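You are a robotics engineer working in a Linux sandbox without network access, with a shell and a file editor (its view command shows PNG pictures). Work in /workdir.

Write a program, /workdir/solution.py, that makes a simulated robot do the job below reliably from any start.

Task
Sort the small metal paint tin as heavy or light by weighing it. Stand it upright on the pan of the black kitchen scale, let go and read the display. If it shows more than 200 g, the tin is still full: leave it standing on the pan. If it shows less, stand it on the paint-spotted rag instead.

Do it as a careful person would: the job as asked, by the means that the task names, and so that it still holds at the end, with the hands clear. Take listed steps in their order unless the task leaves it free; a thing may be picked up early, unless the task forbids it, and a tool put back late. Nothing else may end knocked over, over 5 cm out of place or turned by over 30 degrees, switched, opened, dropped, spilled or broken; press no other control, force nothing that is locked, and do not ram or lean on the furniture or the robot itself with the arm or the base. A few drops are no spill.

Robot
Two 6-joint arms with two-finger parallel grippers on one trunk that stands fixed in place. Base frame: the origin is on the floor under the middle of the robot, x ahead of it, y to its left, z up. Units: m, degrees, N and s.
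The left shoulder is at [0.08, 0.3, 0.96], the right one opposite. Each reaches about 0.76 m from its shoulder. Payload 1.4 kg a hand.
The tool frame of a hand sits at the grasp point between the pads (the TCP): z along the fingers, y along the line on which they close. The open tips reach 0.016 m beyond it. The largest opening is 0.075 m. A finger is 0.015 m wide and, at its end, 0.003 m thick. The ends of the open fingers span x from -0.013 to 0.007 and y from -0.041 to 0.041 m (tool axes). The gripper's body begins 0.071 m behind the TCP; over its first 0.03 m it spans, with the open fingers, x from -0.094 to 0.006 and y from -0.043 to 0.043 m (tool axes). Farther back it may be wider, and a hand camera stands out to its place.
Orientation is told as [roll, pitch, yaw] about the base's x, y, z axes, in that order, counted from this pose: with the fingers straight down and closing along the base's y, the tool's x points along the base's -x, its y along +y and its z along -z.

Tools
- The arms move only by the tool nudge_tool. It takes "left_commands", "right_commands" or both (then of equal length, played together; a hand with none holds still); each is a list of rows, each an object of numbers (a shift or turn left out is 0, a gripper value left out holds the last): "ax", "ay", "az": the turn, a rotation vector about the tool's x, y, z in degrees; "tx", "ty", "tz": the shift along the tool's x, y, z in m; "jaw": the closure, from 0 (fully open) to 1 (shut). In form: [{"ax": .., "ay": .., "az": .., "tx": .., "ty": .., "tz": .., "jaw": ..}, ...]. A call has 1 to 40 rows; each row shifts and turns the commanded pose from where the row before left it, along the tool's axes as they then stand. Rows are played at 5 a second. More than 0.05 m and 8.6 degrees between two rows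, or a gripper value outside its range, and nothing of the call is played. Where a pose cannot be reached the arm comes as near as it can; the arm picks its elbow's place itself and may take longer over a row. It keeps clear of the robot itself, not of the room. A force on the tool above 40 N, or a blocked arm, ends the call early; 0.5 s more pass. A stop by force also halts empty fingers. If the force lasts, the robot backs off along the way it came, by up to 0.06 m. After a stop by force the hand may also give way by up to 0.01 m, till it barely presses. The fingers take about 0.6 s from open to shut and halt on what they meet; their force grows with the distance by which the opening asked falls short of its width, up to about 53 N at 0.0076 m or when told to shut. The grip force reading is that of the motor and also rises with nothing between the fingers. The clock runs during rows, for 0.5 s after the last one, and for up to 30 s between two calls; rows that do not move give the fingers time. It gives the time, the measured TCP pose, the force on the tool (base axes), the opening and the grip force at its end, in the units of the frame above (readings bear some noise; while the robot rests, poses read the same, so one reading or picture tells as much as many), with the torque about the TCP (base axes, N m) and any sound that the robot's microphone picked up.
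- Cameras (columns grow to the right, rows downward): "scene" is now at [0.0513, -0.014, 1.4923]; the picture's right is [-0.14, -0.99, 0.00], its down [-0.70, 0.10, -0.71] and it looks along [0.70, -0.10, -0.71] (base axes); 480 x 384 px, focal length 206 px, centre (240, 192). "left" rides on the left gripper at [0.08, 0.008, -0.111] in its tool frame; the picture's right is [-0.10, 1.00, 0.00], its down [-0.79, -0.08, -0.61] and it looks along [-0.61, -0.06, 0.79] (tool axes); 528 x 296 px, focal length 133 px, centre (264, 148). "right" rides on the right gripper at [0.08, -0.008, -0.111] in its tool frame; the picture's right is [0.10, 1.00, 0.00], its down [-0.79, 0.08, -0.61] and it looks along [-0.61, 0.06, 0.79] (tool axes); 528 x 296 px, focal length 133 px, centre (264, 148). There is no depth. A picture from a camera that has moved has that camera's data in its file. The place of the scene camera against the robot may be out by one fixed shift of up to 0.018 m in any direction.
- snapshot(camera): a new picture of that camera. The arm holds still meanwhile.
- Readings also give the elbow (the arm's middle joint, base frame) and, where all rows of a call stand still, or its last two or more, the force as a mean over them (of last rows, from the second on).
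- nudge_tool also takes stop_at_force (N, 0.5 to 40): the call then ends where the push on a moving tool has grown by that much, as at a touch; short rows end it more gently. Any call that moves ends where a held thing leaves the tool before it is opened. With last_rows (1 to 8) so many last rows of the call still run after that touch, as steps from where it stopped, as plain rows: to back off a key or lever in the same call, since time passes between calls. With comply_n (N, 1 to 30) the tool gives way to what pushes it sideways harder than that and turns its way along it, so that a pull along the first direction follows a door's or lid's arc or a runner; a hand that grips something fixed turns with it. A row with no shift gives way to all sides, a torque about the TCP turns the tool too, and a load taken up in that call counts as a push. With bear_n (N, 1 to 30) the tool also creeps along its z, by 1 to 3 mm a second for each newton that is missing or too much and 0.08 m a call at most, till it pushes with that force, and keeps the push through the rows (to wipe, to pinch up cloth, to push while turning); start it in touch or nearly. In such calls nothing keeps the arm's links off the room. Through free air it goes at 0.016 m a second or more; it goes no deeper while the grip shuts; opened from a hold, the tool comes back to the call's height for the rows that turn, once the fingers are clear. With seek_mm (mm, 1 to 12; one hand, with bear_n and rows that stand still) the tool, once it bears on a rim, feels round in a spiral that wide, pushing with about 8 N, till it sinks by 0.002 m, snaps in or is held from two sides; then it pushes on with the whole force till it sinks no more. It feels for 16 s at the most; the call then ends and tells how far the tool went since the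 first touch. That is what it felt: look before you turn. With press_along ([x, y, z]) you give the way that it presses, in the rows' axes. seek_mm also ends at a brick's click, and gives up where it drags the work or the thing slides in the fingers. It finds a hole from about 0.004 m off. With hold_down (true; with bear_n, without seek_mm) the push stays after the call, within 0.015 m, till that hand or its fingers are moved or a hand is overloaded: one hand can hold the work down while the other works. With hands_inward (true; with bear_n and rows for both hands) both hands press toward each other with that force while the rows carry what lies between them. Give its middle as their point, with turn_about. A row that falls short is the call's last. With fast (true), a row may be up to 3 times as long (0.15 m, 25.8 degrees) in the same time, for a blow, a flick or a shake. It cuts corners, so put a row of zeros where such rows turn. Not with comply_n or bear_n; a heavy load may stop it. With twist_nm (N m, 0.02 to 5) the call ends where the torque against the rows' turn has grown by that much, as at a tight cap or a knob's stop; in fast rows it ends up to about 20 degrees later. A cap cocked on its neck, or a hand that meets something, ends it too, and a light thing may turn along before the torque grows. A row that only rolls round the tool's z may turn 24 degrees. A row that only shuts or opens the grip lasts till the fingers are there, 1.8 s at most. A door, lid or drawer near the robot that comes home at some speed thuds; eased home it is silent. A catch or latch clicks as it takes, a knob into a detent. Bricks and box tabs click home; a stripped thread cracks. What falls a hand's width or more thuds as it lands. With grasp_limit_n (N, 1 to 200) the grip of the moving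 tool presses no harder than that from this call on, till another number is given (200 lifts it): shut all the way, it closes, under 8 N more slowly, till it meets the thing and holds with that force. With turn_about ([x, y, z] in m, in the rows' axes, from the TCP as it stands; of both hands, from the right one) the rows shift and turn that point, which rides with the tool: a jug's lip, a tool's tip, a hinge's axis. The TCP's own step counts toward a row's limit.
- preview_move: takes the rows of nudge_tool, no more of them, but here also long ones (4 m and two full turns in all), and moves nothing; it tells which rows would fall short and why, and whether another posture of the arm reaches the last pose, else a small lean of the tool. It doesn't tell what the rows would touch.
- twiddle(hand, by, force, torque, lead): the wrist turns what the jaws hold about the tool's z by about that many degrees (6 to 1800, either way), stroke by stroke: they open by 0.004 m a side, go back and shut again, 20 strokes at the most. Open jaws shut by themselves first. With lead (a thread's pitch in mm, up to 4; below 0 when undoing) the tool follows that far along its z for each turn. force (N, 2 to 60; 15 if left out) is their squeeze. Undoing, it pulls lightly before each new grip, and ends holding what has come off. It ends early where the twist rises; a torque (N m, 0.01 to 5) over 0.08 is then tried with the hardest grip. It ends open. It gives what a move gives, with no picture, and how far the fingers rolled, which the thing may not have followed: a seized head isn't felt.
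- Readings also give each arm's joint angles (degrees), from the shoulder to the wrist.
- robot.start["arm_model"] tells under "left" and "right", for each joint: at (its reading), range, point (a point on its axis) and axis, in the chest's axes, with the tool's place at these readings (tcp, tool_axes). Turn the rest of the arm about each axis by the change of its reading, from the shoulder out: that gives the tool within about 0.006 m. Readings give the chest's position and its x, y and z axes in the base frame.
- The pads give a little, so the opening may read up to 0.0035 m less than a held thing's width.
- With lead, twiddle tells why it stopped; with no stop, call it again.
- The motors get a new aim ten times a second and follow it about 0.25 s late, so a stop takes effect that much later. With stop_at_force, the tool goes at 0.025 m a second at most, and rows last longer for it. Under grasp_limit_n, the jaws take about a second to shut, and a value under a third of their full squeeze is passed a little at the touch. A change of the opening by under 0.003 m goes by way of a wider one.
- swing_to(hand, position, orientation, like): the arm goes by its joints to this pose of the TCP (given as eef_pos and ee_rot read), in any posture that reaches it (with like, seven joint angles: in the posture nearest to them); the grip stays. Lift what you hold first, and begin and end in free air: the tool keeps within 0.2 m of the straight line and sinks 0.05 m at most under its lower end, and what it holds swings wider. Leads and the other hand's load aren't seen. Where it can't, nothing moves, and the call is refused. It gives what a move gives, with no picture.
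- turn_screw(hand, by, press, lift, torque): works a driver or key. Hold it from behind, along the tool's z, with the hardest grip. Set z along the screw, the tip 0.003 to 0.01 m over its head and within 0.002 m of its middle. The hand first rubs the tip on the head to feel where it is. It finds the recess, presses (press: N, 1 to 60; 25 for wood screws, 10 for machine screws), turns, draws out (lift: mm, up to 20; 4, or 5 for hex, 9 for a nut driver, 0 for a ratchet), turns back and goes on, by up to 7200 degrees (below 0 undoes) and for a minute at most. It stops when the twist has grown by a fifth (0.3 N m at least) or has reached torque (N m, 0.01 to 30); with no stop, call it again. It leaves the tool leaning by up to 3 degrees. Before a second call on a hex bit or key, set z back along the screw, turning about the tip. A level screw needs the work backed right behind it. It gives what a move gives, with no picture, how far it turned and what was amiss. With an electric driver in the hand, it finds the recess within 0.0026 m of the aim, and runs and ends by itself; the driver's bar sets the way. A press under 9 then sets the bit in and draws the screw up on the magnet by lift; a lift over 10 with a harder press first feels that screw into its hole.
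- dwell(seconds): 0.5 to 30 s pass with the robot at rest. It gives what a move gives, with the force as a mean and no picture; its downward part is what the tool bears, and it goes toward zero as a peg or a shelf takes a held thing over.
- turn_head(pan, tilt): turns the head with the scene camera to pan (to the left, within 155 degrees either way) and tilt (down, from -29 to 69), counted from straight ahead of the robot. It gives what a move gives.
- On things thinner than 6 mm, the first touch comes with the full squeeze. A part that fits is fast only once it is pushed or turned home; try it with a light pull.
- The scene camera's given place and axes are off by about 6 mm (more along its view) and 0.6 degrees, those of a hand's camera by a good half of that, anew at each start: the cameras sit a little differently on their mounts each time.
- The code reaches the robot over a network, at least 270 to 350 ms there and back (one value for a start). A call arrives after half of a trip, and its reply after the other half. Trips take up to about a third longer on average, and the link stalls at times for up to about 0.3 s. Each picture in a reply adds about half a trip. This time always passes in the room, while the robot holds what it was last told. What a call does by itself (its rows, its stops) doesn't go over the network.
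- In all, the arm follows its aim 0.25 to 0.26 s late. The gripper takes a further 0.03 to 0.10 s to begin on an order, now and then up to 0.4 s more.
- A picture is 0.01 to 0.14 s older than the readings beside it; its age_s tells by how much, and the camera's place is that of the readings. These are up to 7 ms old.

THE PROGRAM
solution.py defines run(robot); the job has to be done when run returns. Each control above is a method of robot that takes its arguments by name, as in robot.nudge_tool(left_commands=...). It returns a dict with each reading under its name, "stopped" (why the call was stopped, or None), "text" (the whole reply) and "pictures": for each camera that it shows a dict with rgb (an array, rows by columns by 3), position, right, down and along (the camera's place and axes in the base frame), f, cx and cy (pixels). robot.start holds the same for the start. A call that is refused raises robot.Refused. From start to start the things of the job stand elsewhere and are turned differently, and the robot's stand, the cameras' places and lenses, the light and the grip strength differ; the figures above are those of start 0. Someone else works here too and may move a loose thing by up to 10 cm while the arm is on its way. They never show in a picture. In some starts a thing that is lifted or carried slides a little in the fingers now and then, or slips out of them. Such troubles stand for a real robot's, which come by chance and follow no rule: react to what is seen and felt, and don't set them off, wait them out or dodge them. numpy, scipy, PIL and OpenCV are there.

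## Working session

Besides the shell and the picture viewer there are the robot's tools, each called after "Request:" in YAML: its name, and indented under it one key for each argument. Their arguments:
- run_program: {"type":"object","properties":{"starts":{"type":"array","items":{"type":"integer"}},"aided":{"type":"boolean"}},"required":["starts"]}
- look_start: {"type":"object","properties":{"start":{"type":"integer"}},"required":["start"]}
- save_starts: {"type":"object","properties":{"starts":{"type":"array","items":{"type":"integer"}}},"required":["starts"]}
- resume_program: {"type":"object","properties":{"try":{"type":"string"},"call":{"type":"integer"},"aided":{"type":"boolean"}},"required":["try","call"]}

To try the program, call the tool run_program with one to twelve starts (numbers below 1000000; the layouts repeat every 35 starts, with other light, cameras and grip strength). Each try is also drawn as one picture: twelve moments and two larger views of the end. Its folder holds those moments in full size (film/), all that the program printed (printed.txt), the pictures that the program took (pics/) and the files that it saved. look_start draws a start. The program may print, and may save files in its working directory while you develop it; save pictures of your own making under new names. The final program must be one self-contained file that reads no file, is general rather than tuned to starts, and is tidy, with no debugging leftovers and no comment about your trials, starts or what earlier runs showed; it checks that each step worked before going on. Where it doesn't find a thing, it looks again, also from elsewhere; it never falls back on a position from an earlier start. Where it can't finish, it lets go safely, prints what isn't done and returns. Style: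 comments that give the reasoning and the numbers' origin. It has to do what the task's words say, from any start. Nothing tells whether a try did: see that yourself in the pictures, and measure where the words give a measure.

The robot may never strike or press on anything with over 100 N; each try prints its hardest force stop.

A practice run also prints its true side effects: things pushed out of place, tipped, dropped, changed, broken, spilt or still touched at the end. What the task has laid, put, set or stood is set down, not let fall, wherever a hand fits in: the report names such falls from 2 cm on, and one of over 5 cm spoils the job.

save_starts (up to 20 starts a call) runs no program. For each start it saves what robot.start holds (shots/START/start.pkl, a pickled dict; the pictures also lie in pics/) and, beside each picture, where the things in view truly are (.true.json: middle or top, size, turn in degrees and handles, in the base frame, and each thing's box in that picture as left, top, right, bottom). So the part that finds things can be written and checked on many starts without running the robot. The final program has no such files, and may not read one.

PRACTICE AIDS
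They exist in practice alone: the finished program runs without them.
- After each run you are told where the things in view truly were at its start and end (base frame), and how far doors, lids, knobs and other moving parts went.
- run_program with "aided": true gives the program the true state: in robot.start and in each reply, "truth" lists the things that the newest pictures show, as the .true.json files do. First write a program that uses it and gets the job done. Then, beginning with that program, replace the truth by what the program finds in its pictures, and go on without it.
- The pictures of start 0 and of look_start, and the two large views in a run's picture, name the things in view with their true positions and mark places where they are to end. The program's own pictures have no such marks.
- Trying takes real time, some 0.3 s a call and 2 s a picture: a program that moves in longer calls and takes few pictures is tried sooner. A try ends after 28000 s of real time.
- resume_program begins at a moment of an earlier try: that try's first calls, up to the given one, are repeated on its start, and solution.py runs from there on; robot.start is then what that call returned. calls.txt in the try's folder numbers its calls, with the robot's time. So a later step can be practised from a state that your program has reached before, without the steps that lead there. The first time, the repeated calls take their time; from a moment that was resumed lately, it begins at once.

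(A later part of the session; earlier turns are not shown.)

Request:
run_program:
  starts: [23,24,3,17]
  aided: true

```text
start 23: the program ran to its end; ended at 105 s after 59 calls; force stops 0; side effects: none; picture: runs/021_start23/film.png
truly, at the start (base frame, m): small enamel tin middle [0.529, 0.105, 0.905], turned 17.0 degrees; kitchen scale pan top [0.688, -0.053, 0.888], turned -90.0 degrees; lid middle [0.529, 0.105, 0.943], turned 17.0 degrees; paint palette middle [0.65, 0.287, 0.875], turned 0.0 degrees; painted sheet middle [0.63, -0.41, 0.87], its own corners [[0.696, -0.52, 0.87], [0.711, -0.31, 0.871], [0.564, -0.3, 0.87], [0.549, -0.51, 0.87]], 100% lying open; kitchen scale tare button middle [0.584, -0.108, 0.889], slid to -0.0 (shut 0.0, open 0.002); measuring jug middle [0.65, 0.468, 0.942], turned 90.0 degrees; kitchen scale middle [0.67, -0.053, 0.879], turned -90.0 degrees; left cupboard door middle [0.509, 0.349, 0.491], turned to 0.0 degrees (shut 0.0, open 108.0); top drawer middle [0.694, -0.57, 0.744], slid to 0.0 (shut 0.0, open 0.445)
truly, at the end (base frame, m): small enamel tin middle [0.687, -0.047, 0.923], turned 6.0 degrees; kitchen scale pan top [0.688, -0.053, 0.888], turned -90.0 degrees; kitchen scale tare button middle [0.584, -0.108, 0.889], slid to -0.0 (shut 0.0, open 0.002); painted sheet middle [0.63, -0.41, 0.87], its own corners [[0.696, -0.52, 0.87], [0.711, -0.31, 0.871], [0.564, -0.3, 0.87], [0.549, -0.51, 0.87]], 100% lying open; paint palette middle [0.65, 0.287, 0.875], turned 0.0 degrees; measuring jug middle [0.65, 0.468, 0.942], turned 90.0 degrees; lid middle [0.687, -0.047, 0.961], turned 6.0 degrees; kitchen scale middle [0.67, -0.053, 0.879], turned -90.0 degrees
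truly, parts that move: kitchen scale tare button slides from 0 (shut) to 2 (open) mm: -0 at the start, -0 to -0 on the way, -0 at the end; left cupboard door turns from 0 (shut) to 108 (open) degrees: 0 at the start, 0 to 0 on the way, 0 at the end; top drawer slides from 0 (shut) to 445 (open) mm: 0 at the start, 0 to 0 on the way, 0 at the end; right cupboard door turns from 0 (shut) to 108 (open) degrees: 0 at the start, 0 to 0 on the way, 0 at the end
The display shows 314 g.
Done: the tin is full and stands on the pan.

start 24: the program ran to its end; ended at 98 s after 57 calls; force stops 0; side effects: none; picture: runs/021_start24/film.png
truly, at the start (base frame, m): small enamel tin middle [0.512, 0.148, 0.905], turned -138.0 degrees; kitchen scale pan top [0.688, -0.097, 0.888], turned -90.0 degrees; lid middle [0.512, 0.148, 0.943], turned -138.0 degrees; painted sheet middle [0.63, -0.36, 0.87], its own corners [[0.696, -0.47, 0.87], [0.711, -0.26, 0.871], [0.564, -0.25, 0.87], [0.549, -0.46, 0.87]], 100% lying open; kitchen scale tare button middle [0.584, -0.152, 0.889], slid to -0.0 (shut 0.0, open 0.002); paint palette middle [0.65, 0.243, 0.875], turned 0.0 degrees; measuring jug middle [0.65, 0.423, 0.942], turned 90.0 degrees; kitchen scale middle [0.67, -0.097, 0.879], turned -90.0 degrees; top drawer middle [0.694, -0.52, 0.744], slid to 0.0 (shut 0.0, open 0.445); left cupboard door middle [0.509, 0.399, 0.491], turned to 0.0 degrees (shut 0.0, open 108.0)
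truly, at the end (base frame, m): small enamel tin middle [0.678, -0.091, 0.923], turned -169.0 degrees; kitchen scale pan top [0.688, -0.097, 0.888], turned -90.0 degrees; kitchen scale tare button middle [0.584, -0.152, 0.889], slid to -0.0 (shut 0.0, open 0.002); painted sheet middle [0.63, -0.36, 0.87], its own corners [[0.696, -0.47, 0.87], [0.711, -0.26, 0.871], [0.564, -0.25, 0.87], [0.549, -0.46, 0.87]], 100% lying open; measuring jug middle [0.65, 0.423, 0.942], turned 90.0 degrees; paint palette middle [0.65, 0.243, 0.875], turned 0.0 degrees; lid middle [0.678, -0.091, 0.961], turned -169.0 degrees; kitchen scale middle [0.67, -0.097, 0.879], turned -90.0 degrees
truly, parts that move: kitchen scale tare button slides from 0 (shut) to 2 (open) mm: -0 at the start, -0 to -0 on the way, -0 at the end; top drawer slides from 0 (shut) to 445 (open) mm: 0 at the start, 0 to 0 on the way, 0 at the end; left cupboard door turns from 0 (shut) to 108 (open) degrees: 0 at the start, 0 to 0 on the way, 0 at the end; right cupboard door turns from 0 (shut) to 108 (open) degrees: 0 at the start, 0 to 0 on the way, 0 at the end
The display shows 314 g.
Done: the tin is full and stands on the pan.

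start 3: the program ran to its end; ended at 156 s after 88 calls; force stops 0; side effects: none; picture: runs/021_start3/film.png
truly, at the start (base frame, m): small enamel tin middle [0.698, 0.101, 0.905], turned 97.0 degrees; kitchen scale pan top [0.738, -0.128, 0.888], turned -90.0 degrees; kitchen scale tare button middle [0.634, -0.183, 0.889], slid to -0.0 (shut 0.0, open 0.002); painted sheet middle [0.68, -0.41, 0.87], its own corners [[0.746, -0.52, 0.87], [0.761, -0.31, 0.871], [0.614, -0.3, 0.87], [0.599, -0.51, 0.87]], 100% lying open; paint palette middle [0.7, 0.212, 0.875], turned 0.0 degrees; measuring jug middle [0.7, 0.393, 0.942], turned 90.0 degrees; lid middle [0.698, 0.101, 0.943], turned 97.0 degrees; kitchen scale middle [0.72, -0.128, 0.879], turned -90.0 degrees; left cupboard door middle [0.559, 0.349, 0.491], turned to 0.0 degrees (shut 0.0, open 108.0)
truly, at the end (base frame, m): small enamel tin middle [0.724, -0.13, 0.923], turned 74.0 degrees; kitchen scale pan top [0.738, -0.128, 0.888], turned -90.0 degrees; kitchen scale tare button middle [0.634, -0.183, 0.889], slid to -0.0 (shut 0.0, open 0.002); measuring jug middle [0.7, 0.393, 0.942], turned 90.0 degrees; painted sheet middle [0.68, -0.41, 0.87], its own corners [[0.746, -0.52, 0.87], [0.761, -0.31, 0.871], [0.614, -0.3, 0.87], [0.599, -0.51, 0.87]], 100% lying open; paint palette middle [0.7, 0.212, 0.875], turned 0.0 degrees; lid middle [0.724, -0.13, 0.961], turned 74.0 degrees; kitchen scale middle [0.72, -0.128, 0.879], turned -90.0 degrees
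truly, parts that move: kitchen scale tare button slides from 0 (shut) to 2 (open) mm: -0 at the start, -0 to -0 on the way, -0 at the end; left cupboard door turns from 0 (shut) to 108 (open) degrees: 0 at the start, 0 to 0 on the way, 0 at the end; right cupboard door turns from 0 (shut) to 108 (open) degrees: 0 at the start, 0 to 0 on the way, 0 at the end
The display shows 314 g.
Done: the tin is full and stands on the pan.

start 17: the program ran to its end; ended at 101 s after 56 calls; force stops 0; side effects: none; picture: runs/021_start17/film.png
truly, at the start (base frame, m): small enamel tin middle [0.747, 0.17, 0.905], turned 138.0 degrees; kitchen scale pan top [0.695, -0.04, 0.888], turned -90.0 degrees; paint palette middle [0.657, 0.3, 0.875], turned 0.0 degrees; kitchen scale tare button middle [0.591, -0.095, 0.889], slid to -0.0 (shut 0.0, open 0.002); painted sheet middle [0.68, -0.36, 0.87], its own corners [[0.746, -0.47, 0.87], [0.761, -0.26, 0.871], [0.614, -0.25, 0.87], [0.599, -0.46, 0.87]], 100% lying open; measuring jug middle [0.657, 0.48, 0.942], turned 90.0 degrees; lid middle [0.747, 0.17, 0.943], turned 138.0 degrees; kitchen scale middle [0.677, -0.04, 0.879], turned -90.0 degrees; top drawer middle [0.744, -0.52, 0.744], slid to 0.0 (shut 0.0, open 0.445); left cupboard door middle [0.559, 0.399, 0.491], turned to 0.0 degrees (shut 0.0, open 108.0)
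truly, at the end (base frame, m): small enamel tin middle [0.686, -0.032, 0.923], turned 120.0 degrees; kitchen scale pan top [0.695, -0.04, 0.888], turned -90.0 degrees; kitchen scale tare button middle [0.591, -0.095, 0.889], slid to -0.0 (shut 0.0, open 0.002); paint palette middle [0.657, 0.3, 0.875], turned 0.0 degrees; measuring jug middle [0.657, 0.48, 0.942], turned 90.0 degrees; painted sheet middle [0.68, -0.36, 0.87], its own corners [[0.746, -0.47, 0.87], [0.761, -0.26, 0.871], [0.614, -0.25, 0.87], [0.599, -0.46, 0.87]], 100% lying open; lid middle [0.686, -0.032, 0.961], turned 120.0 degrees; kitchen scale middle [0.677, -0.04, 0.879], turned -90.0 degrees
truly, parts that move: kitchen scale tare button slides from 0 (shut) to 2 (open) mm: -0 at the start, -0 to -0 on the way, -0 at the end; top drawer slides from 0 (shut) to 445 (open) mm: 0 at the start, 0 to 0 on the way, 0 at the end; left cupboard door turns from 0 (shut) to 108 (open) degrees: 0 at the start, 0 to 0 on the way, 0 at the end
The display shows 314 g.
Done: the tin is full and stands on the pan.
```

```bash
cd /workdir && python3 dev/scan.py 021; ls runs | tail -6; wc -l dev/sol.py solution.py
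```

```text
021_start3   ['l57', 'r63'] min [3.65, 2.64, 2.96, 3.09] n 6 z -58..-53 w 0.0695 foot (27.0, 44.0) dn [1.2, 1.0] sc 0.93 ['314', '314'] 3.52 [-15.6  -1.1] [-14.  -2.] 
021_start17  ['l66'] min [3.8, 3.65, 3.88, 4.05] n 3 z -61..-60 w 0.0704 foot (33.0, 47.0) dn [1.9] sc 0.87 ['314', '314'] 4.35 [-15.2   8.4] [-9.  8.] 
021_start23  ['r57'] min [4.3, 3.33, 3.94, 3.95] n 2 z -54..-52 w 0.07 foot (38.0, 50.0) dn [-2.2] sc 0.95 ['314', '314'] 4.16 [-2.7  6.4] [-1.  6.] 
021_start24  ['r57'] min [4.49, 3.41, 3.8, 3.62] n 2 z -55..-53 w 0.0706 foot (38.0, 42.0) dn [-3.4] sc 0.94 ['314', '314'] 3.51 [-10.9   6.5] [-10.   6.] 
020_start6
020_start7
021_start17
021_start23
021_start24
021_start3
   982 dev/sol.py
  1036 solution.py
  2018 total
```

View /workdir/runs/021_start3/film.png

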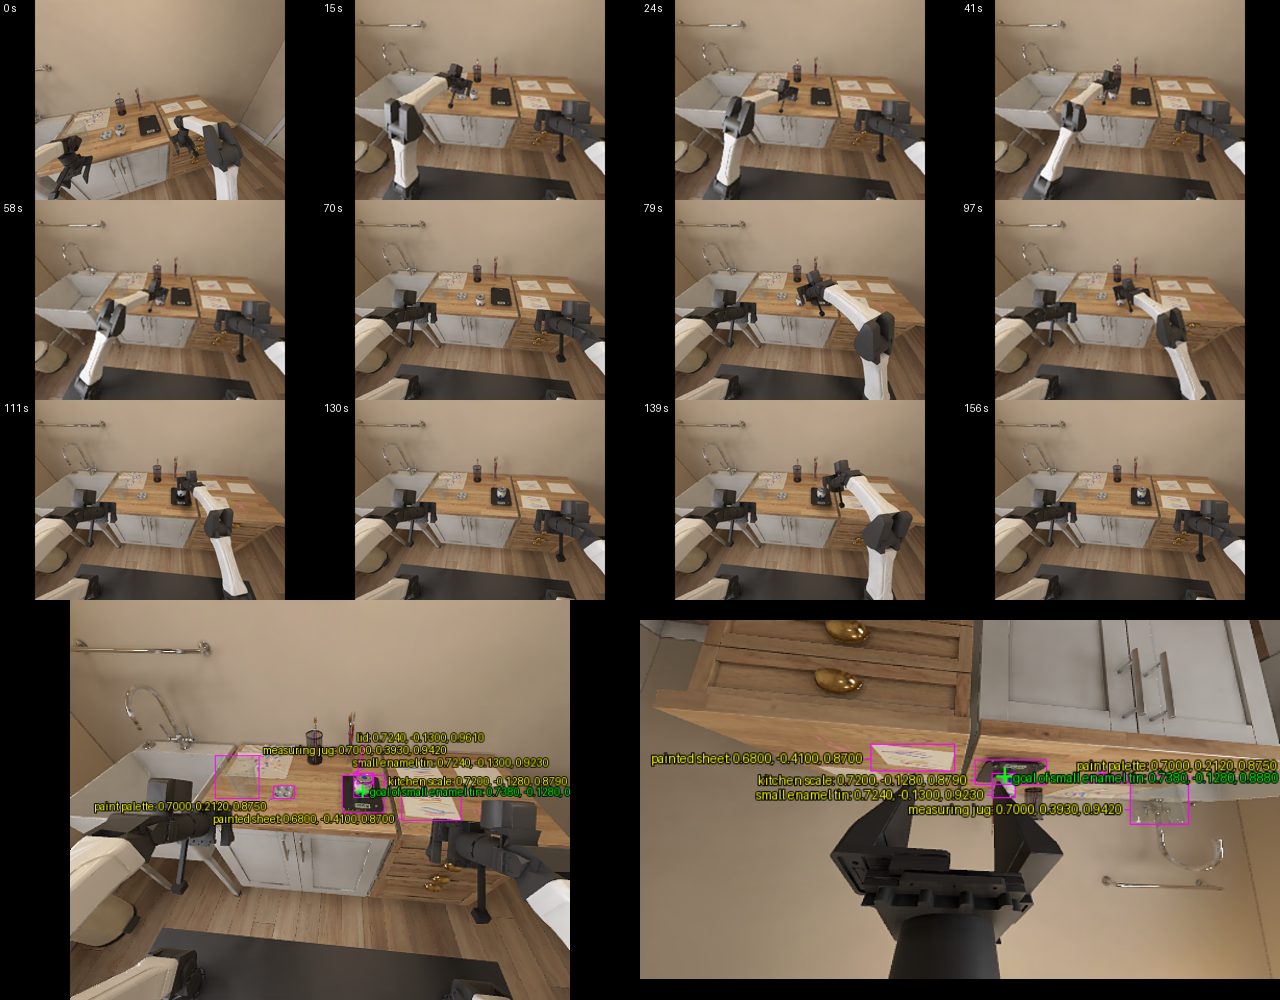

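Request:
run_program:
  starts: [105,107,109,111,113,115,117,119,121,123,125,127]
  aided: false

```text
start 105: the program ran to its end; ended at 95 s after 54 calls; force stops 0; side effects: none; picture: runs/022_start105/film.png
truly, at the start (base frame, m): small enamel tin middle [0.535, 0.139, 0.905], turned -119.0 degrees; kitchen scale pan top [0.584, -0.09, 0.888], turned -90.0 degrees; paint palette middle [0.546, 0.25, 0.875], turned 0.0 degrees; kitchen scale tare button middle [0.48, -0.145, 0.889], slid to -0.0 (shut 0.0, open 0.002); measuring jug middle [0.546, 0.43, 0.942], turned 90.0 degrees; lid middle [0.535, 0.139, 0.943], turned -119.0 degrees; painted sheet middle [0.63, -0.41, 0.87], its own corners [[0.696, -0.52, 0.87], [0.711, -0.31, 0.871], [0.564, -0.3, 0.87], [0.549, -0.51, 0.87]], 100% lying open; kitchen scale middle [0.566, -0.09, 0.879], turned -90.0 degrees; left cupboard door middle [0.509, 0.349, 0.491], turned to 0.0 degrees (shut 0.0, open 108.0); top drawer middle [0.694, -0.57, 0.744], slid to 0.0 (shut 0.0, open 0.445)
truly, at the end (base frame, m): small enamel tin middle [0.579, -0.077, 0.923], turned -136.0 degrees; kitchen scale pan top [0.584, -0.09, 0.888], turned -90.0 degrees; paint palette middle [0.546, 0.25, 0.875], turned 0.0 degrees; kitchen scale tare button middle [0.48, -0.145, 0.889], slid to -0.0 (shut 0.0, open 0.002); measuring jug middle [0.546, 0.43, 0.942], turned 90.0 degrees; lid middle [0.579, -0.077, 0.961], turned -136.0 degrees; kitchen scale middle [0.566, -0.09, 0.879], turned -90.0 degrees; painted sheet middle [0.63, -0.41, 0.87], its own corners [[0.696, -0.52, 0.87], [0.711, -0.31, 0.871], [0.564, -0.3, 0.87], [0.549, -0.51, 0.87]], 100% lying open
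truly, parts that move: kitchen scale tare button slides from 0 (shut) to 2 (open) mm: -0 at the start, -0 to -0 on the way, -0 at the end; left cupboard door turns from 0 (shut) to 108 (open) degrees: 0 at the start, 0 to 0 on the way, 0 at the end; top drawer slides from 0 (shut) to 445 (open) mm: 0 at the start, 0 to 0 on the way, 0 at the end
The display shows 314 g.
Done: the tin is full and stands on the pan.

start 107: the program ran to its end; ended at 102 s after 56 calls; force stops 0; side effects: none; picture: runs/022_start107/film.png
truly, at the start (base frame, m): small enamel tin middle [0.678, 0.141, 0.905], turned -156.0 degrees; kitchen scale pan top [0.637, -0.04, 0.888], turned -90.0 degrees; paint palette middle [0.599, 0.3, 0.875], turned 0.0 degrees; painted sheet middle [0.63, -0.36, 0.87], its own corners [[0.696, -0.47, 0.87], [0.711, -0.26, 0.871], [0.564, -0.25, 0.87], [0.549, -0.46, 0.87]], 100% lying open; kitchen scale tare button middle [0.533, -0.095, 0.889], slid to -0.0 (shut 0.0, open 0.002); measuring jug middle [0.599, 0.48, 0.942], turned 90.0 degrees; lid middle [0.678, 0.141, 0.943], turned -156.0 degrees; kitchen scale middle [0.619, -0.04, 0.879], turned -90.0 degrees; top drawer middle [0.694, -0.52, 0.744], slid to 0.0 (shut 0.0, open 0.445); left cupboard door middle [0.509, 0.399, 0.491], turned to 0.0 degrees (shut 0.0, open 108.0)
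truly, at the end (base frame, m): small enamel tin middle [0.638, -0.034, 0.923], turned -171.0 degrees; kitchen scale pan top [0.637, -0.04, 0.888], turned -90.0 degrees; paint palette middle [0.599, 0.3, 0.875], turned 0.0 degrees; kitchen scale tare button middle [0.533, -0.095, 0.889], slid to -0.0 (shut 0.0, open 0.002); measuring jug middle [0.599, 0.48, 0.942], turned 90.0 degrees; painted sheet middle [0.63, -0.36, 0.87], its own corners [[0.696, -0.47, 0.87], [0.711, -0.26, 0.871], [0.564, -0.25, 0.87], [0.549, -0.46, 0.87]], 100% lying open; lid middle [0.638, -0.034, 0.961], turned -171.0 degrees; kitchen scale middle [0.619, -0.04, 0.879], turned -90.0 degrees
truly, parts that move: kitchen scale tare button slides from 0 (shut) to 2 (open) mm: -0 at the start, -0 to -0 on the way, -0 at the end; top drawer slides from 0 (shut) to 445 (open) mm: 0 at the start, 0 to 0 on the way, 0 at the end; left cupboard door turns from 0 (shut) to 108 (open) degrees: 0 at the start, 0 to 0 on the way, 0 at the end
The display shows 314 g.
Done: the tin is full and stands on the pan.

start 109: the program ran to its end; ended at 100 s after 56 calls; force stops 0; side effects: none; picture: runs/022_start109/film.png
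truly, at the start (base frame, m): small enamel tin middle [0.507, 0.09, 0.905], turned 114.0 degrees; kitchen scale pan top [0.688, -0.159, 0.888], turned -90.0 degrees; kitchen scale tare button middle [0.584, -0.214, 0.889], slid to -0.0 (shut 0.0, open 0.002); lid middle [0.507, 0.09, 0.943], turned 114.0 degrees; painted sheet middle [0.63, -0.41, 0.87], its own corners [[0.696, -0.52, 0.87], [0.711, -0.31, 0.871], [0.564, -0.3, 0.87], [0.549, -0.51, 0.87]], 100% lying open; measuring jug middle [0.65, 0.361, 0.942], turned 90.0 degrees; paint palette middle [0.65, 0.181, 0.875], turned 0.0 degrees; kitchen scale middle [0.67, -0.159, 0.879], turned -90.0 degrees; left cupboard door middle [0.509, 0.349, 0.491], turned to 0.0 degrees (shut 0.0, open 108.0); top drawer middle [0.694, -0.57, 0.744], slid to 0.0 (shut 0.0, open 0.445)
truly, at the end (base frame, m): small enamel tin middle [0.681, -0.147, 0.923], turned 89.0 degrees; kitchen scale pan top [0.688, -0.159, 0.888], turned -90.0 degrees; kitchen scale tare button middle [0.584, -0.214, 0.889], slid to -0.0 (shut 0.0, open 0.002); measuring jug middle [0.65, 0.361, 0.942], turned 90.0 degrees; painted sheet middle [0.63, -0.41, 0.87], its own corners [[0.696, -0.52, 0.87], [0.711, -0.31, 0.871], [0.564, -0.3, 0.87], [0.549, -0.51, 0.87]], 100% lying open; paint palette middle [0.65, 0.181, 0.875], turned 0.0 degrees; lid middle [0.681, -0.147, 0.961], turned 89.0 degrees; kitchen scale middle [0.67, -0.159, 0.879], turned -90.0 degrees
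truly, parts that move: kitchen scale tare button slides from 0 (shut) to 2 (open) mm: -0 at the start, -0 to -0 on the way, -0 at the end; left cupboard door turns from 0 (shut) to 108 (open) degrees: 0 at the start, 0 to 0 on the way, 0 at the end; top drawer slides from 0 (shut) to 445 (open) mm: 0 at the start, 0 to 0 on the way, 0 at the end
The display shows 314 g.
Done: the tin is full and stands on the pan.

start 111: the program ran to its end; ended at 92 s after 52 calls; force stops 0; side effects: none; picture: runs/022_start111/film.png
truly, at the start (base frame, m): small enamel tin middle [0.608, -0.075, 0.905], turned 95.0 degrees; kitchen scale pan top [0.688, -0.218, 0.888], turned -90.0 degrees; kitchen scale tare button middle [0.584, -0.273, 0.889], slid to -0.0 (shut 0.0, open 0.002); measuring jug middle [0.65, 0.302, 0.942], turned 90.0 degrees; painted sheet middle [0.63, -0.46, 0.87], its own corners [[0.696, -0.57, 0.87], [0.711, -0.36, 0.871], [0.564, -0.35, 0.87], [0.549, -0.56, 0.87]], 100% lying open; kitchen scale middle [0.67, -0.218, 0.879], turned -90.0 degrees; paint palette middle [0.65, 0.122, 0.875], turned 0.0 degrees; lid middle [0.608, -0.075, 0.943], turned 95.0 degrees; left cupboard door middle [0.509, 0.299, 0.491], turned to 0.0 degrees (shut 0.0, open 108.0)
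truly, at the end (base frame, m): small enamel tin middle [0.685, -0.221, 0.923], turned 84.0 degrees; kitchen scale pan top [0.688, -0.218, 0.888], turned -90.0 degrees; kitchen scale tare button middle [0.584, -0.273, 0.889], slid to -0.0 (shut 0.0, open 0.002); measuring jug middle [0.65, 0.302, 0.942], turned 90.0 degrees; lid middle [0.685, -0.221, 0.961], turned 84.0 degrees; painted sheet middle [0.63, -0.46, 0.87], its own corners [[0.696, -0.57, 0.87], [0.711, -0.36, 0.871], [0.564, -0.35, 0.87], [0.549, -0.56, 0.87]], 100% lying open; kitchen scale middle [0.67, -0.218, 0.879], turned -90.0 degrees; paint palette middle [0.65, 0.122, 0.875], turned 0.0 degrees
truly, parts that move: kitchen scale tare button slides from 0 (shut) to 2 (open) mm: -0 at the start, -0 to -0 on the way, -0 at the end; left cupboard door turns from 0 (shut) to 108 (open) degrees: 0 at the start, 0 to 0 on the way, 0 at the end; right cupboard door turns from 0 (shut) to 108 (open) degrees: 0 at the start, 0 to 0 on the way, 0 at the end
The display shows 314 g.
Done: the tin is full and stands on the pan.

start 113: the program ran to its end; ended at 100 s after 57 calls; force stops 0; side effects: none; picture: runs/022_start113/film.png
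truly, at the start (base frame, m): small enamel tin middle [0.541, 0.055, 0.905], turned 12.0 degrees; kitchen scale pan top [0.688, -0.104, 0.888], turned -90.0 degrees; kitchen scale tare button middle [0.584, -0.159, 0.889], slid to -0.0 (shut 0.0, open 0.002); painted sheet middle [0.63, -0.36, 0.87], its own corners [[0.696, -0.47, 0.87], [0.711, -0.26, 0.871], [0.564, -0.25, 0.87], [0.549, -0.46, 0.87]], 100% lying open; paint palette middle [0.65, 0.236, 0.875], turned 0.0 degrees; measuring jug middle [0.65, 0.416, 0.942], turned 90.0 degrees; lid middle [0.541, 0.055, 0.943], turned 12.0 degrees; kitchen scale middle [0.67, -0.104, 0.879], turned -90.0 degrees; top drawer middle [0.694, -0.52, 0.744], slid to 0.0 (shut 0.0, open 0.445); left cupboard door middle [0.509, 0.399, 0.491], turned to 0.0 degrees (shut 0.0, open 108.0)
truly, at the end (base frame, m): small enamel tin middle [0.681, -0.097, 0.923], turned -6.0 degrees; kitchen scale pan top [0.688, -0.104, 0.888], turned -90.0 degrees; kitchen scale tare button middle [0.584, -0.159, 0.889], slid to -0.0 (shut 0.0, open 0.002); painted sheet middle [0.63, -0.36, 0.87], its own corners [[0.696, -0.47, 0.87], [0.711, -0.26, 0.871], [0.564, -0.25, 0.87], [0.549, -0.46, 0.87]], 100% lying open; measuring jug middle [0.65, 0.416, 0.942], turned 90.0 degrees; paint palette middle [0.65, 0.236, 0.875], turned 0.0 degrees; lid middle [0.681, -0.097, 0.961], turned -6.0 degrees; kitchen scale middle [0.67, -0.104, 0.879], turned -90.0 degrees
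truly, parts that move: kitchen scale tare button slides from 0 (shut) to 2 (open) mm: -0 at the start, -0 to -0 on the way, -0 at the end; top drawer slides from 0 (shut) to 445 (open) mm: 0 at the start, 0 to 0 on the way, 0 at the end; left cupboard door turns from 0 (shut) to 108 (open) degrees: 0 at the start, 0 to 0 on the way, 0 at the end; right cupboard door turns from 0 (shut) to 108 (open) degrees: 0 at the start, 0 to 0 on the way, 0 at the end
The display shows 314 g.
Done: the tin is full and stands on the pan.

start 115: the program ran to its end; ended at 89 s after 53 calls; force stops 0; side effects: none; picture: runs/022_start115/film.png
truly, at the start (base frame, m): small enamel tin middle [0.618, 0.1, 0.905], turned 24.0 degrees; kitchen scale pan top [0.605, -0.14, 0.888], turned -90.0 degrees; kitchen scale tare button middle [0.501, -0.195, 0.889], slid to -0.0 (shut 0.0, open 0.002); measuring jug middle [0.567, 0.38, 0.942], turned 90.0 degrees; paint palette middle [0.567, 0.2, 0.875], turned 0.0 degrees; kitchen scale middle [0.587, -0.14, 0.879], turned -90.0 degrees; painted sheet middle [0.63, -0.46, 0.87], its own corners [[0.696, -0.57, 0.87], [0.711, -0.36, 0.871], [0.564, -0.35, 0.87], [0.549, -0.56, 0.87]], 100% lying open; lid middle [0.618, 0.1, 0.943], turned 24.0 degrees; left cupboard door middle [0.509, 0.299, 0.491], turned to 0.0 degrees (shut 0.0, open 108.0)
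truly, at the end (base frame, m): small enamel tin middle [0.599, -0.13, 0.923], turned 5.0 degrees; kitchen scale pan top [0.605, -0.14, 0.888], turned -90.0 degrees; kitchen scale tare button middle [0.501, -0.195, 0.889], slid to -0.0 (shut 0.0, open 0.002); measuring jug middle [0.567, 0.38, 0.942], turned 90.0 degrees; paint palette middle [0.567, 0.2, 0.875], turned 0.0 degrees; lid middle [0.599, -0.13, 0.961], turned 5.0 degrees; kitchen scale middle [0.587, -0.14, 0.879], turned -90.0 degrees; painted sheet middle [0.63, -0.46, 0.87], its own corners [[0.696, -0.57, 0.87], [0.711, -0.36, 0.871], [0.564, -0.35, 0.87], [0.549, -0.56, 0.87]], 100% lying open
truly, parts that move: kitchen scale tare button slides from 0 (shut) to 2 (open) mm: -0 at the start, -0 to -0 on the way, -0 at the end; left cupboard door turns from 0 (shut) to 108 (open) degrees: 0 at the start, 0 to 0 on the way, 0 at the end
The display shows 314 g.
Done: the tin is full and stands on the pan.

start 117: the program ran to its end; ended at 108 s after 63 calls; force stops 0; side effects: none; picture: runs/022_start117/film.png
truly, at the start (base frame, m): small enamel tin middle [0.53, 0.062, 0.905], turned 153.0 degrees; kitchen scale pan top [0.613, -0.09, 0.888], turned -90.0 degrees; paint palette middle [0.575, 0.25, 0.875], turned 0.0 degrees; kitchen scale tare button middle [0.509, -0.145, 0.889], slid to -0.0 (shut 0.0, open 0.002); measuring jug middle [0.575, 0.43, 0.942], turned 90.0 degrees; painted sheet middle [0.63, -0.41, 0.87], its own corners [[0.696, -0.52, 0.87], [0.711, -0.31, 0.871], [0.564, -0.3, 0.87], [0.549, -0.51, 0.87]], 100% lying open; lid middle [0.53, 0.062, 0.943], turned 153.0 degrees; kitchen scale middle [0.595, -0.09, 0.879], turned -90.0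 degrees; left cupboard door middle [0.509, 0.349, 0.491], turned to 0.0 degrees (shut 0.0, open 108.0); top drawer middle [0.694, -0.57, 0.744], slid to 0.0 (shut 0.0, open 0.445)
truly, at the end (base frame, m): small enamel tin middle [0.616, -0.087, 0.923], turned 136.0 degrees; kitchen scale pan top [0.613, -0.09, 0.888], turned -90.0 degrees; kitchen scale tare button middle [0.509, -0.145, 0.889], slid to -0.0 (shut 0.0, open 0.002); measuring jug middle [0.575, 0.43, 0.942], turned 90.0 degrees; paint palette middle [0.575, 0.25, 0.875], turned 0.0 degrees; painted sheet middle [0.63, -0.41, 0.87], its own corners [[0.696, -0.52, 0.87], [0.711, -0.31, 0.871], [0.564, -0.3, 0.87], [0.549, -0.51, 0.87]], 100% lying open; lid middle [0.616, -0.087, 0.961], turned 136.0 degrees; kitchen scale middle [0.595, -0.09, 0.879], turned -90.0 degrees
truly, parts that move: kitchen scale tare button slides from 0 (shut) to 2 (open) mm: -0 at the start, -0 to -0 on the way, -0 at the end; left cupboard door turns from 0 (shut) to 108 (open) degrees: 0 at the start, 0 to 0 on the way, 0 at the end; top drawer slides from 0 (shut) to 445 (open) mm: 0 at the start, 0 to 0 on the way, 0 at the end; right cupboard door turns from 0 (shut) to 108 (open) degrees: 0 at the start, 0 to 0 on the way, 0 at the end
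The display shows 314 g.
Done: the tin is full and stands on the pan.

start 119: the program ran to its end; ended at 95 s after 54 calls; force stops 0; side effects: none; picture: runs/022_start119/film.png
truly, at the start (base frame, m): small enamel tin middle [0.668, 0.06, 0.905], turned 124.0 degrees; kitchen scale pan top [0.639, -0.09, 0.888], turned -90.0 degrees; kitchen scale tare button middle [0.535, -0.145, 0.889], slid to -0.0 (shut 0.0, open 0.002); paint palette middle [0.601, 0.25, 0.875], turned 0.0 degrees; measuring jug middle [0.601, 0.43, 0.942], turned 90.0 degrees; painted sheet middle [0.68, -0.41, 0.87], its own corners [[0.746, -0.52, 0.87], [0.761, -0.31, 0.871], [0.614, -0.3, 0.87], [0.599, -0.51, 0.87]], 100% lying open; kitchen scale middle [0.621, -0.09, 0.879], turned -90.0 degrees; lid middle [0.668, 0.06, 0.943], turned 124.0 degrees; left cupboard door middle [0.559, 0.349, 0.491], turned to 0.0 degrees (shut 0.0, open 108.0)
truly, at the end (base frame, m): small enamel tin middle [0.633, -0.083, 0.923], turned 112.0 degrees; kitchen scale pan top [0.639, -0.09, 0.888], turned -90.0 degrees; kitchen scale tare button middle [0.535, -0.145, 0.889], slid to -0.0 (shut 0.0, open 0.002); measuring jug middle [0.601, 0.43, 0.942], turned 90.0 degrees; paint palette middle [0.601, 0.25, 0.875], turned 0.0 degrees; lid middle [0.633, -0.083, 0.961], turned 112.0 degrees; kitchen scale middle [0.621, -0.09, 0.879], turned -90.0 degrees; painted sheet middle [0.68, -0.41, 0.87], its own corners [[0.746, -0.52, 0.87], [0.761, -0.31, 0.871], [0.614, -0.3, 0.87], [0.599, -0.51, 0.87]], 100% lying open
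truly, parts that move: kitchen scale tare button slides from 0 (shut) to 2 (open) mm: -0 at the start, -0 to -0 on the way, -0 at the end; left cupboard door turns from 0 (shut) to 108 (open) degrees: 0 at the start, 0 to 0 on the way, 0 at the end
The display shows 314 g.
Done: the tin is full and stands on the pan.

start 121: the program ran to its end; ended at 93 s after 54 calls; force stops 0; side effects: none; picture: runs/022_start121/film.png
truly, at the start (base frame, m): small enamel tin middle [0.6, 0.11, 0.905], turned -110.0 degrees; kitchen scale pan top [0.589, -0.04, 0.888], turned -90.0 degrees; paint palette middle [0.551, 0.3, 0.875], turned 0.0 degrees; kitchen scale tare button middle [0.485, -0.095, 0.889], slid to -0.0 (shut 0.0, open 0.002); measuring jug middle [0.551, 0.48, 0.942], turned 90.0 degrees; painted sheet middle [0.63, -0.36, 0.87], its own corners [[0.696, -0.47, 0.87], [0.711, -0.26, 0.871], [0.564, -0.25, 0.87], [0.549, -0.46, 0.87]], 100% lying open; lid middle [0.6, 0.11, 0.943], turned -110.0 degrees; kitchen scale middle [0.571, -0.04, 0.879], turned -90.0 degrees; top drawer middle [0.694, -0.52, 0.744], slid to 0.0 (shut 0.0, open 0.445); left cupboard door middle [0.509, 0.399, 0.491], turned to 0.0 degrees (shut 0.0, open 108.0)
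truly, at the end (base frame, m): small enamel tin middle [0.586, -0.041, 0.923], turned -128.0 degrees; kitchen scale pan top [0.589, -0.04, 0.888], turned -90.0 degrees; paint palette middle [0.551, 0.3, 0.875], turned 0.0 degrees; kitchen scale tare button middle [0.485, -0.095, 0.889], slid to -0.0 (shut 0.0, open 0.002); measuring jug middle [0.551, 0.48, 0.942], turned 90.0 degrees; painted sheet middle [0.63, -0.36, 0.87], its own corners [[0.696, -0.47, 0.87], [0.711, -0.26, 0.871], [0.564, -0.25, 0.87], [0.549, -0.46, 0.87]], 100% lying open; lid middle [0.586, -0.041, 0.961], turned -128.0 degrees; kitchen scale middle [0.571, -0.04, 0.879], turned -90.0 degrees
truly, parts that move: kitchen scale tare button slides from 0 (shut) to 2 (open) mm: -0 at the start, -0 to -0 on the way, -0 at the end; top drawer slides from 0 (shut) to 445 (open) mm: 0 at the start, 0 to 0 on the way, 0 at the end; left cupboard door turns from 0 (shut) to 108 (open) degrees: 0 at the start, 0 to 0 on the way, 0 at the end; right cupboard door turns from 0 (shut) to 108 (open) degrees: 0 at the start, 0 to 0 on the way, 0 at the end
The display shows 314 g.
Done: the tin is full and stands on the pan.

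start 123: the program ran to its end; ended at 98 s after 57 calls; force stops 0; side effects: none; picture: runs/022_start123/film.png
truly, at the start (base frame, m): small enamel tin middle [0.659, -0.016, 0.905], turned -138.0 degrees; kitchen scale pan top [0.688, -0.191, 0.888], turned -90.0 degrees; kitchen scale tare button middle [0.584, -0.246, 0.889], slid to -0.0 (shut 0.0, open 0.002); measuring jug middle [0.65, 0.329, 0.942], turned 90.0 degrees; painted sheet middle [0.63, -0.46, 0.87], its own corners [[0.696, -0.57, 0.87], [0.711, -0.36, 0.871], [0.564, -0.35, 0.87], [0.549, -0.56, 0.87]], 100% lying open; paint palette middle [0.65, 0.149, 0.875], turned 0.0 degrees; kitchen scale middle [0.67, -0.191, 0.879], turned -90.0 degrees; lid middle [0.659, -0.016, 0.943], turned -138.0 degrees; left cupboard door middle [0.509, 0.299, 0.491], turned to 0.0 degrees (shut 0.0, open 108.0)
truly, at the end (base frame, m): small enamel tin middle [0.686, -0.192, 0.923], turned -156.0 degrees; kitchen scale pan top [0.688, -0.191, 0.888], turned -90.0 degrees; kitchen scale tare button middle [0.584, -0.246, 0.889], slid to -0.0 (shut 0.0, open 0.002); measuring jug middle [0.65, 0.329, 0.942], turned 90.0 degrees; painted sheet middle [0.63, -0.46, 0.87], its own corners [[0.696, -0.57, 0.87], [0.711, -0.36, 0.871], [0.564, -0.35, 0.87], [0.549, -0.56, 0.87]], 100% lying open; lid middle [0.686, -0.192, 0.961], turned -156.0 degrees; kitchen scale middle [0.67, -0.191, 0.879], turned -90.0 degrees; paint palette middle [0.65, 0.149, 0.875], turned 0.0 degrees
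truly, parts that move: kitchen scale tare button slides from 0 (shut) to 2 (open) mm: -0 at the start, -0 to -0 on the way, -0 at the end; left cupboard door turns from 0 (shut) to 108 (open) degrees: 0 at the start, 0 to 0 on the way, 0 at the end; right cupboard door turns from 0 (shut) to 108 (open) degrees: 0 at the start, 0 to 0 on the way, 0 at the end
The display shows 314 g.
Done: the tin is full and stands on the pan.

start 125: the program ran to its end; ended at 106 s after 63 calls; force stops 0; side effects: none; picture: runs/022_start125/film.png
truly, at the start (base frame, m): small enamel tin middle [0.651, 0.127, 0.905], turned -21.0 degrees; kitchen scale pan top [0.605, -0.09, 0.888], turned -90.0 degrees; paint palette middle [0.567, 0.25, 0.875], turned 0.0 degrees; kitchen scale tare button middle [0.501, -0.145, 0.889], slid to -0.0 (shut 0.0, open 0.002); measuring jug middle [0.567, 0.43, 0.942], turned 90.0 degrees; painted sheet middle [0.63, -0.41, 0.87], its own corners [[0.696, -0.52, 0.87], [0.711, -0.31, 0.871], [0.564, -0.3, 0.87], [0.549, -0.51, 0.87]], 100% lying open; kitchen scale middle [0.587, -0.09, 0.879], turned -90.0 degrees; lid middle [0.651, 0.127, 0.943], turned -21.0 degrees; left cupboard door middle [0.509, 0.349, 0.491], turned to 0.0 degrees (shut 0.0, open 108.0); top drawer middle [0.694, -0.57, 0.744], slid to 0.0 (shut 0.0, open 0.445)
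truly, at the end (base frame, m): small enamel tin middle [0.605, -0.099, 0.923], turned -41.0 degrees; kitchen scale pan top [0.605, -0.09, 0.888], turned -90.0 degrees; kitchen scale tare button middle [0.501, -0.145, 0.889], slid to -0.0 (shut 0.0, open 0.002); measuring jug middle [0.567, 0.43, 0.942], turned 90.0 degrees; paint palette middle [0.567, 0.25, 0.875], turned 0.0 degrees; lid middle [0.605, -0.099, 0.961], turned -41.0 degrees; painted sheet middle [0.63, -0.41, 0.87], its own corners [[0.696, -0.52, 0.87], [0.711, -0.31, 0.871], [0.564, -0.3, 0.87], [0.549, -0.51, 0.87]], 100% lying open; kitchen scale middle [0.587, -0.09, 0.879], turned -90.0 degrees
truly, parts that move: kitchen scale tare button slides from 0 (shut) to 2 (open) mm: -0 at the start, -0 to -0 on the way, -0 at the end; left cupboard door turns from 0 (shut) to 108 (open) degrees: 0 at the start, 0 to 0 on the way, 0 at the end; top drawer slides from 0 (shut) to 445 (open) mm: 0 at the start, 0 to 0 on the way, 0 at the end
The display shows 314 g.
Done: the tin is full and stands on the pan.

start 127: the program ran to its end; ended at 144 s after 77 calls; force stops 0; side effects: none; picture: runs/022_start127/film.png
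truly, at the start (base frame, m): small enamel tin middle [0.532, 0.089, 0.905], turned -79.0 degrees; kitchen scale pan top [0.688, -0.09, 0.888], turned -90.0 degrees; painted sheet middle [0.63, -0.36, 0.87], its own corners [[0.696, -0.47, 0.87], [0.711, -0.26, 0.871], [0.564, -0.25, 0.87], [0.549, -0.46, 0.87]], 100% lying open; kitchen scale tare button middle [0.584, -0.145, 0.889], slid to -0.0 (shut 0.0, open 0.002); paint palette middle [0.65, 0.25, 0.875], turned 0.0 degrees; lid middle [0.532, 0.089, 0.943], turned -79.0 degrees; measuring jug middle [0.65, 0.431, 0.942], turned 90.0 degrees; kitchen scale middle [0.67, -0.09, 0.879], turned -90.0 degrees; top drawer middle [0.694, -0.52, 0.744], slid to 0.0 (shut 0.0, open 0.445); left cupboard door middle [0.509, 0.399, 0.491], turned to 0.0 degrees (shut 0.0, open 108.0)
truly, at the end (base frame, m): small enamel tin middle [0.673, -0.095, 0.923], turned -103.0 degrees; kitchen scale pan top [0.688, -0.09, 0.888], turned -90.0 degrees; kitchen scale tare button middle [0.584, -0.145, 0.889], slid to -0.0 (shut 0.0, open 0.002); painted sheet middle [0.63, -0.36, 0.87], its own corners [[0.696, -0.47, 0.87], [0.711, -0.26, 0.871], [0.564, -0.25, 0.87], [0.549, -0.46, 0.87]], 100% lying open; measuring jug middle [0.65, 0.431, 0.942], turned 90.0 degrees; paint palette middle [0.65, 0.25, 0.875], turned 0.0 degrees; lid middle [0.673, -0.095, 0.961], turned -103.0 degrees; kitchen scale middle [0.67, -0.09, 0.879], turned -90.0 degrees
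truly, parts that move: kitchen scale tare button slides from 0 (shut) to 2 (open) mm: -0 at the start, -0 to -0 on the way, -0 at the end; top drawer slides from 0 (shut) to 445 (open) mm: 0 at the start, 0 to 0 on the way, 0 at the end; left cupboard door turns from 0 (shut) to 108 (open) degrees: 0 at the start, 0 to 0 on the way, 0 at the end; right cupboard door turns from 0 (shut) to 108 (open) degrees: 0 at the start, 0 to 0 on the way, 0 at the end
Looking again: stopped in row 9 (right hand): the held thing left the tool; the commanded pose is now the measured one
The display shows 314 g.
Done: the tin is full and stands on the pan.
```

```bash
cd /workdir && python3 dev/scan.py 022; cat runs/022_start127/notes.txt
```

```text
022_start105 ['l57'] min [3.43, 4.08, 3.95, 4.04] n 2 z -54..-53 w 0.0706 foot  dn [1.9] sc 0.46 ['314', '314'] 4.38 [-5.6 13. ]  
022_start107 ['l60'] min [4.42, 3.68, 3.67, 3.8] n 4 z -55..-54 w 0.0702 foot  dn [4.3] sc 0.88 ['314', '314'] 4.42 [0.1 7.5]  
022_start109 ['r54'] min [3.98, 3.25, 3.34, 3.25] n 2 z -58..-56 w 0.0706 foot  dn [0.7] sc 0.86 ['314', '314'] 4.14 [-7.  11.7]  
022_start111 ['r48'] min [4.05, 3.03, 3.23, 3.29] n 2 z -51..-50 w 0.0702 foot  dn [0.9] sc 0.71 ['314', '314'] 3.76 [-4.6  2.5]  
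022_start113 ['r54'] min [4.33, 3.55, 3.68, 3.76] n 3 z -51..-50 w 0.0707 foot  dn [-0.9] sc 0.72 ['314', '314'] 4.22 [-12.1   7.1]  
022_start115 ['l63'] min [4.23, 3.84, 3.84, 4.13] n 2 z -54..-53 w 0.0701 foot  dn [4.4] sc 0.72 ['314', '314'] 4.03 [-7.9 11.9]  
022_start117 ['r45'] min [3.79, 3.23, 3.33, 3.46] n 6 z -50..-48 w 0.0707 foot  dn [-3.4] sc 0.78 ['314', '314'] 4.36 [-3.2  3.6]  
022_start119 ['l63'] min [3.4, 4.5, 4.59, 4.62] n 3 z -56..-55 w 0.0704 foot  dn [3.8] sc 0.86 ['314', '314'] 4.37 [-12.8   6.9]  
022_start121 ['l48'] min [3.57, 4.12, 4.25, 4.28] n 3 z -51..-49 w 0.0705 foot  dn [1.0] sc 0.83 ['314', '314'] 4.14 [-8.   0.5]  
022_start123 ['r54'] min [4.19, 2.92, 3.32, 3.41] n 2 z -54..-50 w 0.0702 foot  dn [-1.3] sc 0.82 ['314', '314'] 3.76 [-2.3  0.5]  
022_start125 ['l54'] min [4.0, 3.97, 4.36, 4.47] n 6 z -52..-48 w 0.0705 foot  dn [-1.6] sc 0.88 ['314', '314'] 4.09 [-1.8 -8.8]  
022_start127 ['r54', 'r54'] min [4.55, 3.22, 3.47, 3.48] n 5 z -51..-49 w 0.07 foot  dn [2.4] sc 0.92 ['314', '314'] 4.22 [-17.2  -3.7]  ['Looking again: stopped in row 9 (right hand): the held thing left the tool; the commanded pose is now the measured one']
  4   7.3 HEAD scale 1.01 [654.2 -86.7]
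  4   7.3 HEAD tin 4.58 [-150.5  179.6] 
  7  15.7 appro r [ 137.6   -9.9 -149.6] [-3.  -3.5] 4.72  
  8  15.7 HEAD tin 2.88 [-148.7  180.3] 
 10  20.9 take  r [ 69.7   6.6 -95.3] [-2.4 -4.8] 3.85  
 12  23.7 line_ r [ 67.    2.9 -49.7] [-0.5 -5.9] 3.22  
 14  26.4 line_ r [ 27.6   7.4 -54. ] [ 5.7 -6.4] 3.31  
 16  30.1 take  r [-11.    7.2 -49.9] [ 4.1 -4.5] 3.48  
 18  33.1 take  r [-11.1   5.5 -50.2] [ 4.1 -5. ] 3.50 w 0.0705 N 0.0 
 18  33.1 TAKEN right 54 [11.7 -1.5 -0.2]
 25  48.4 HEAD scale 1.01 [654.3 -86.7]
 25  48.4 HEAD tin 4.52 [-154.9  172.2] 
 28  56.9 appro r [ 136.4   -3.9 -151.3] [-3.  -3.3] 4.86  
 29  56.9 HEAD tin 2.68 [-154.2  172.4] 
 31  62.6 take  r [ 67.1   7.7 -99. ] [-2.4 -4.9] 4.06  
 33  65.6 line_ r [ 68.3   1.4 -49.3] [-0.1 -5.2] 3.29  
 35  68.3 line_ r [ 26.4   5.6 -53.7] [ 5.4 -3.6] 3.32  
 37  70.7 line_ r [ 25.7   5.6 -54.2] [ 6.6 -4.4] 3.39  
 39  74.5 take  r [-11.2   7.5 -49.8] [ 3.7 -4. ] 3.53  
 41  76.9 take  r [-11.6   5.7 -50. ] [ 3.7 -5.1] 3.47 w 0.0700 N 0.0 
 41  76.9 TAKEN right 54 [11.7 -0.6 -0.2]
 43  80.9 bring r [-12.4   5.4 -49.4] [ 4.6 -5.3] 3.50 w 0.0700 N 3.3 
 45  83.4 bring r [-10.9   5.8 -50.1] [ 3.1 -5. ] 3.54 w 0.0700 N 2.8 
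 47  86.3 bring r [-11.7   4.4 -50.3] [ 3.9 -4.8] 3.63 w 0.0700 N 2.9 
 49  89.3 bring r [-11.5   4.9 -50.6] [ 4.5 -5.4] 3.63 w 0.0700 N 3.2 
 51  92.2 bring r [-12.1   5.5 -50.9] [ 5.9 -7.2] 3.54 w 0.0700 N 2.8 
 53  95.2 bring r [-11.7   4.7 -50.2] [ 4.6 -4.2] 3.48 w 0.0700 N 2.3 
 54  95.2 HEAD scale 0.95 [656.3 -90.6]
 59 106.1 DOWN 2.4
 64 115.2 HEAD scale 0.92 [654.6 -86.8]
 64 115.2 HEAD tin 4.17 [-17.   -3.8] 
 67 123.3 appro r [ 138.6   -8.8 -154.8] [ 6.5 -6.4] 4.55  
 68 123.3 HEAD tin 3.24 [-17.1  -3.6] 
 70 129.2 scale 0.96
 70 129.2 read 314
 72 132.5 scale 0.92
 72 132.5 read 314
 77 142.8 HEAD scale 0.92 [654.6 -86.9]
 77 142.8 HEAD tin 4.22 [-17.2  -3.7] 
```

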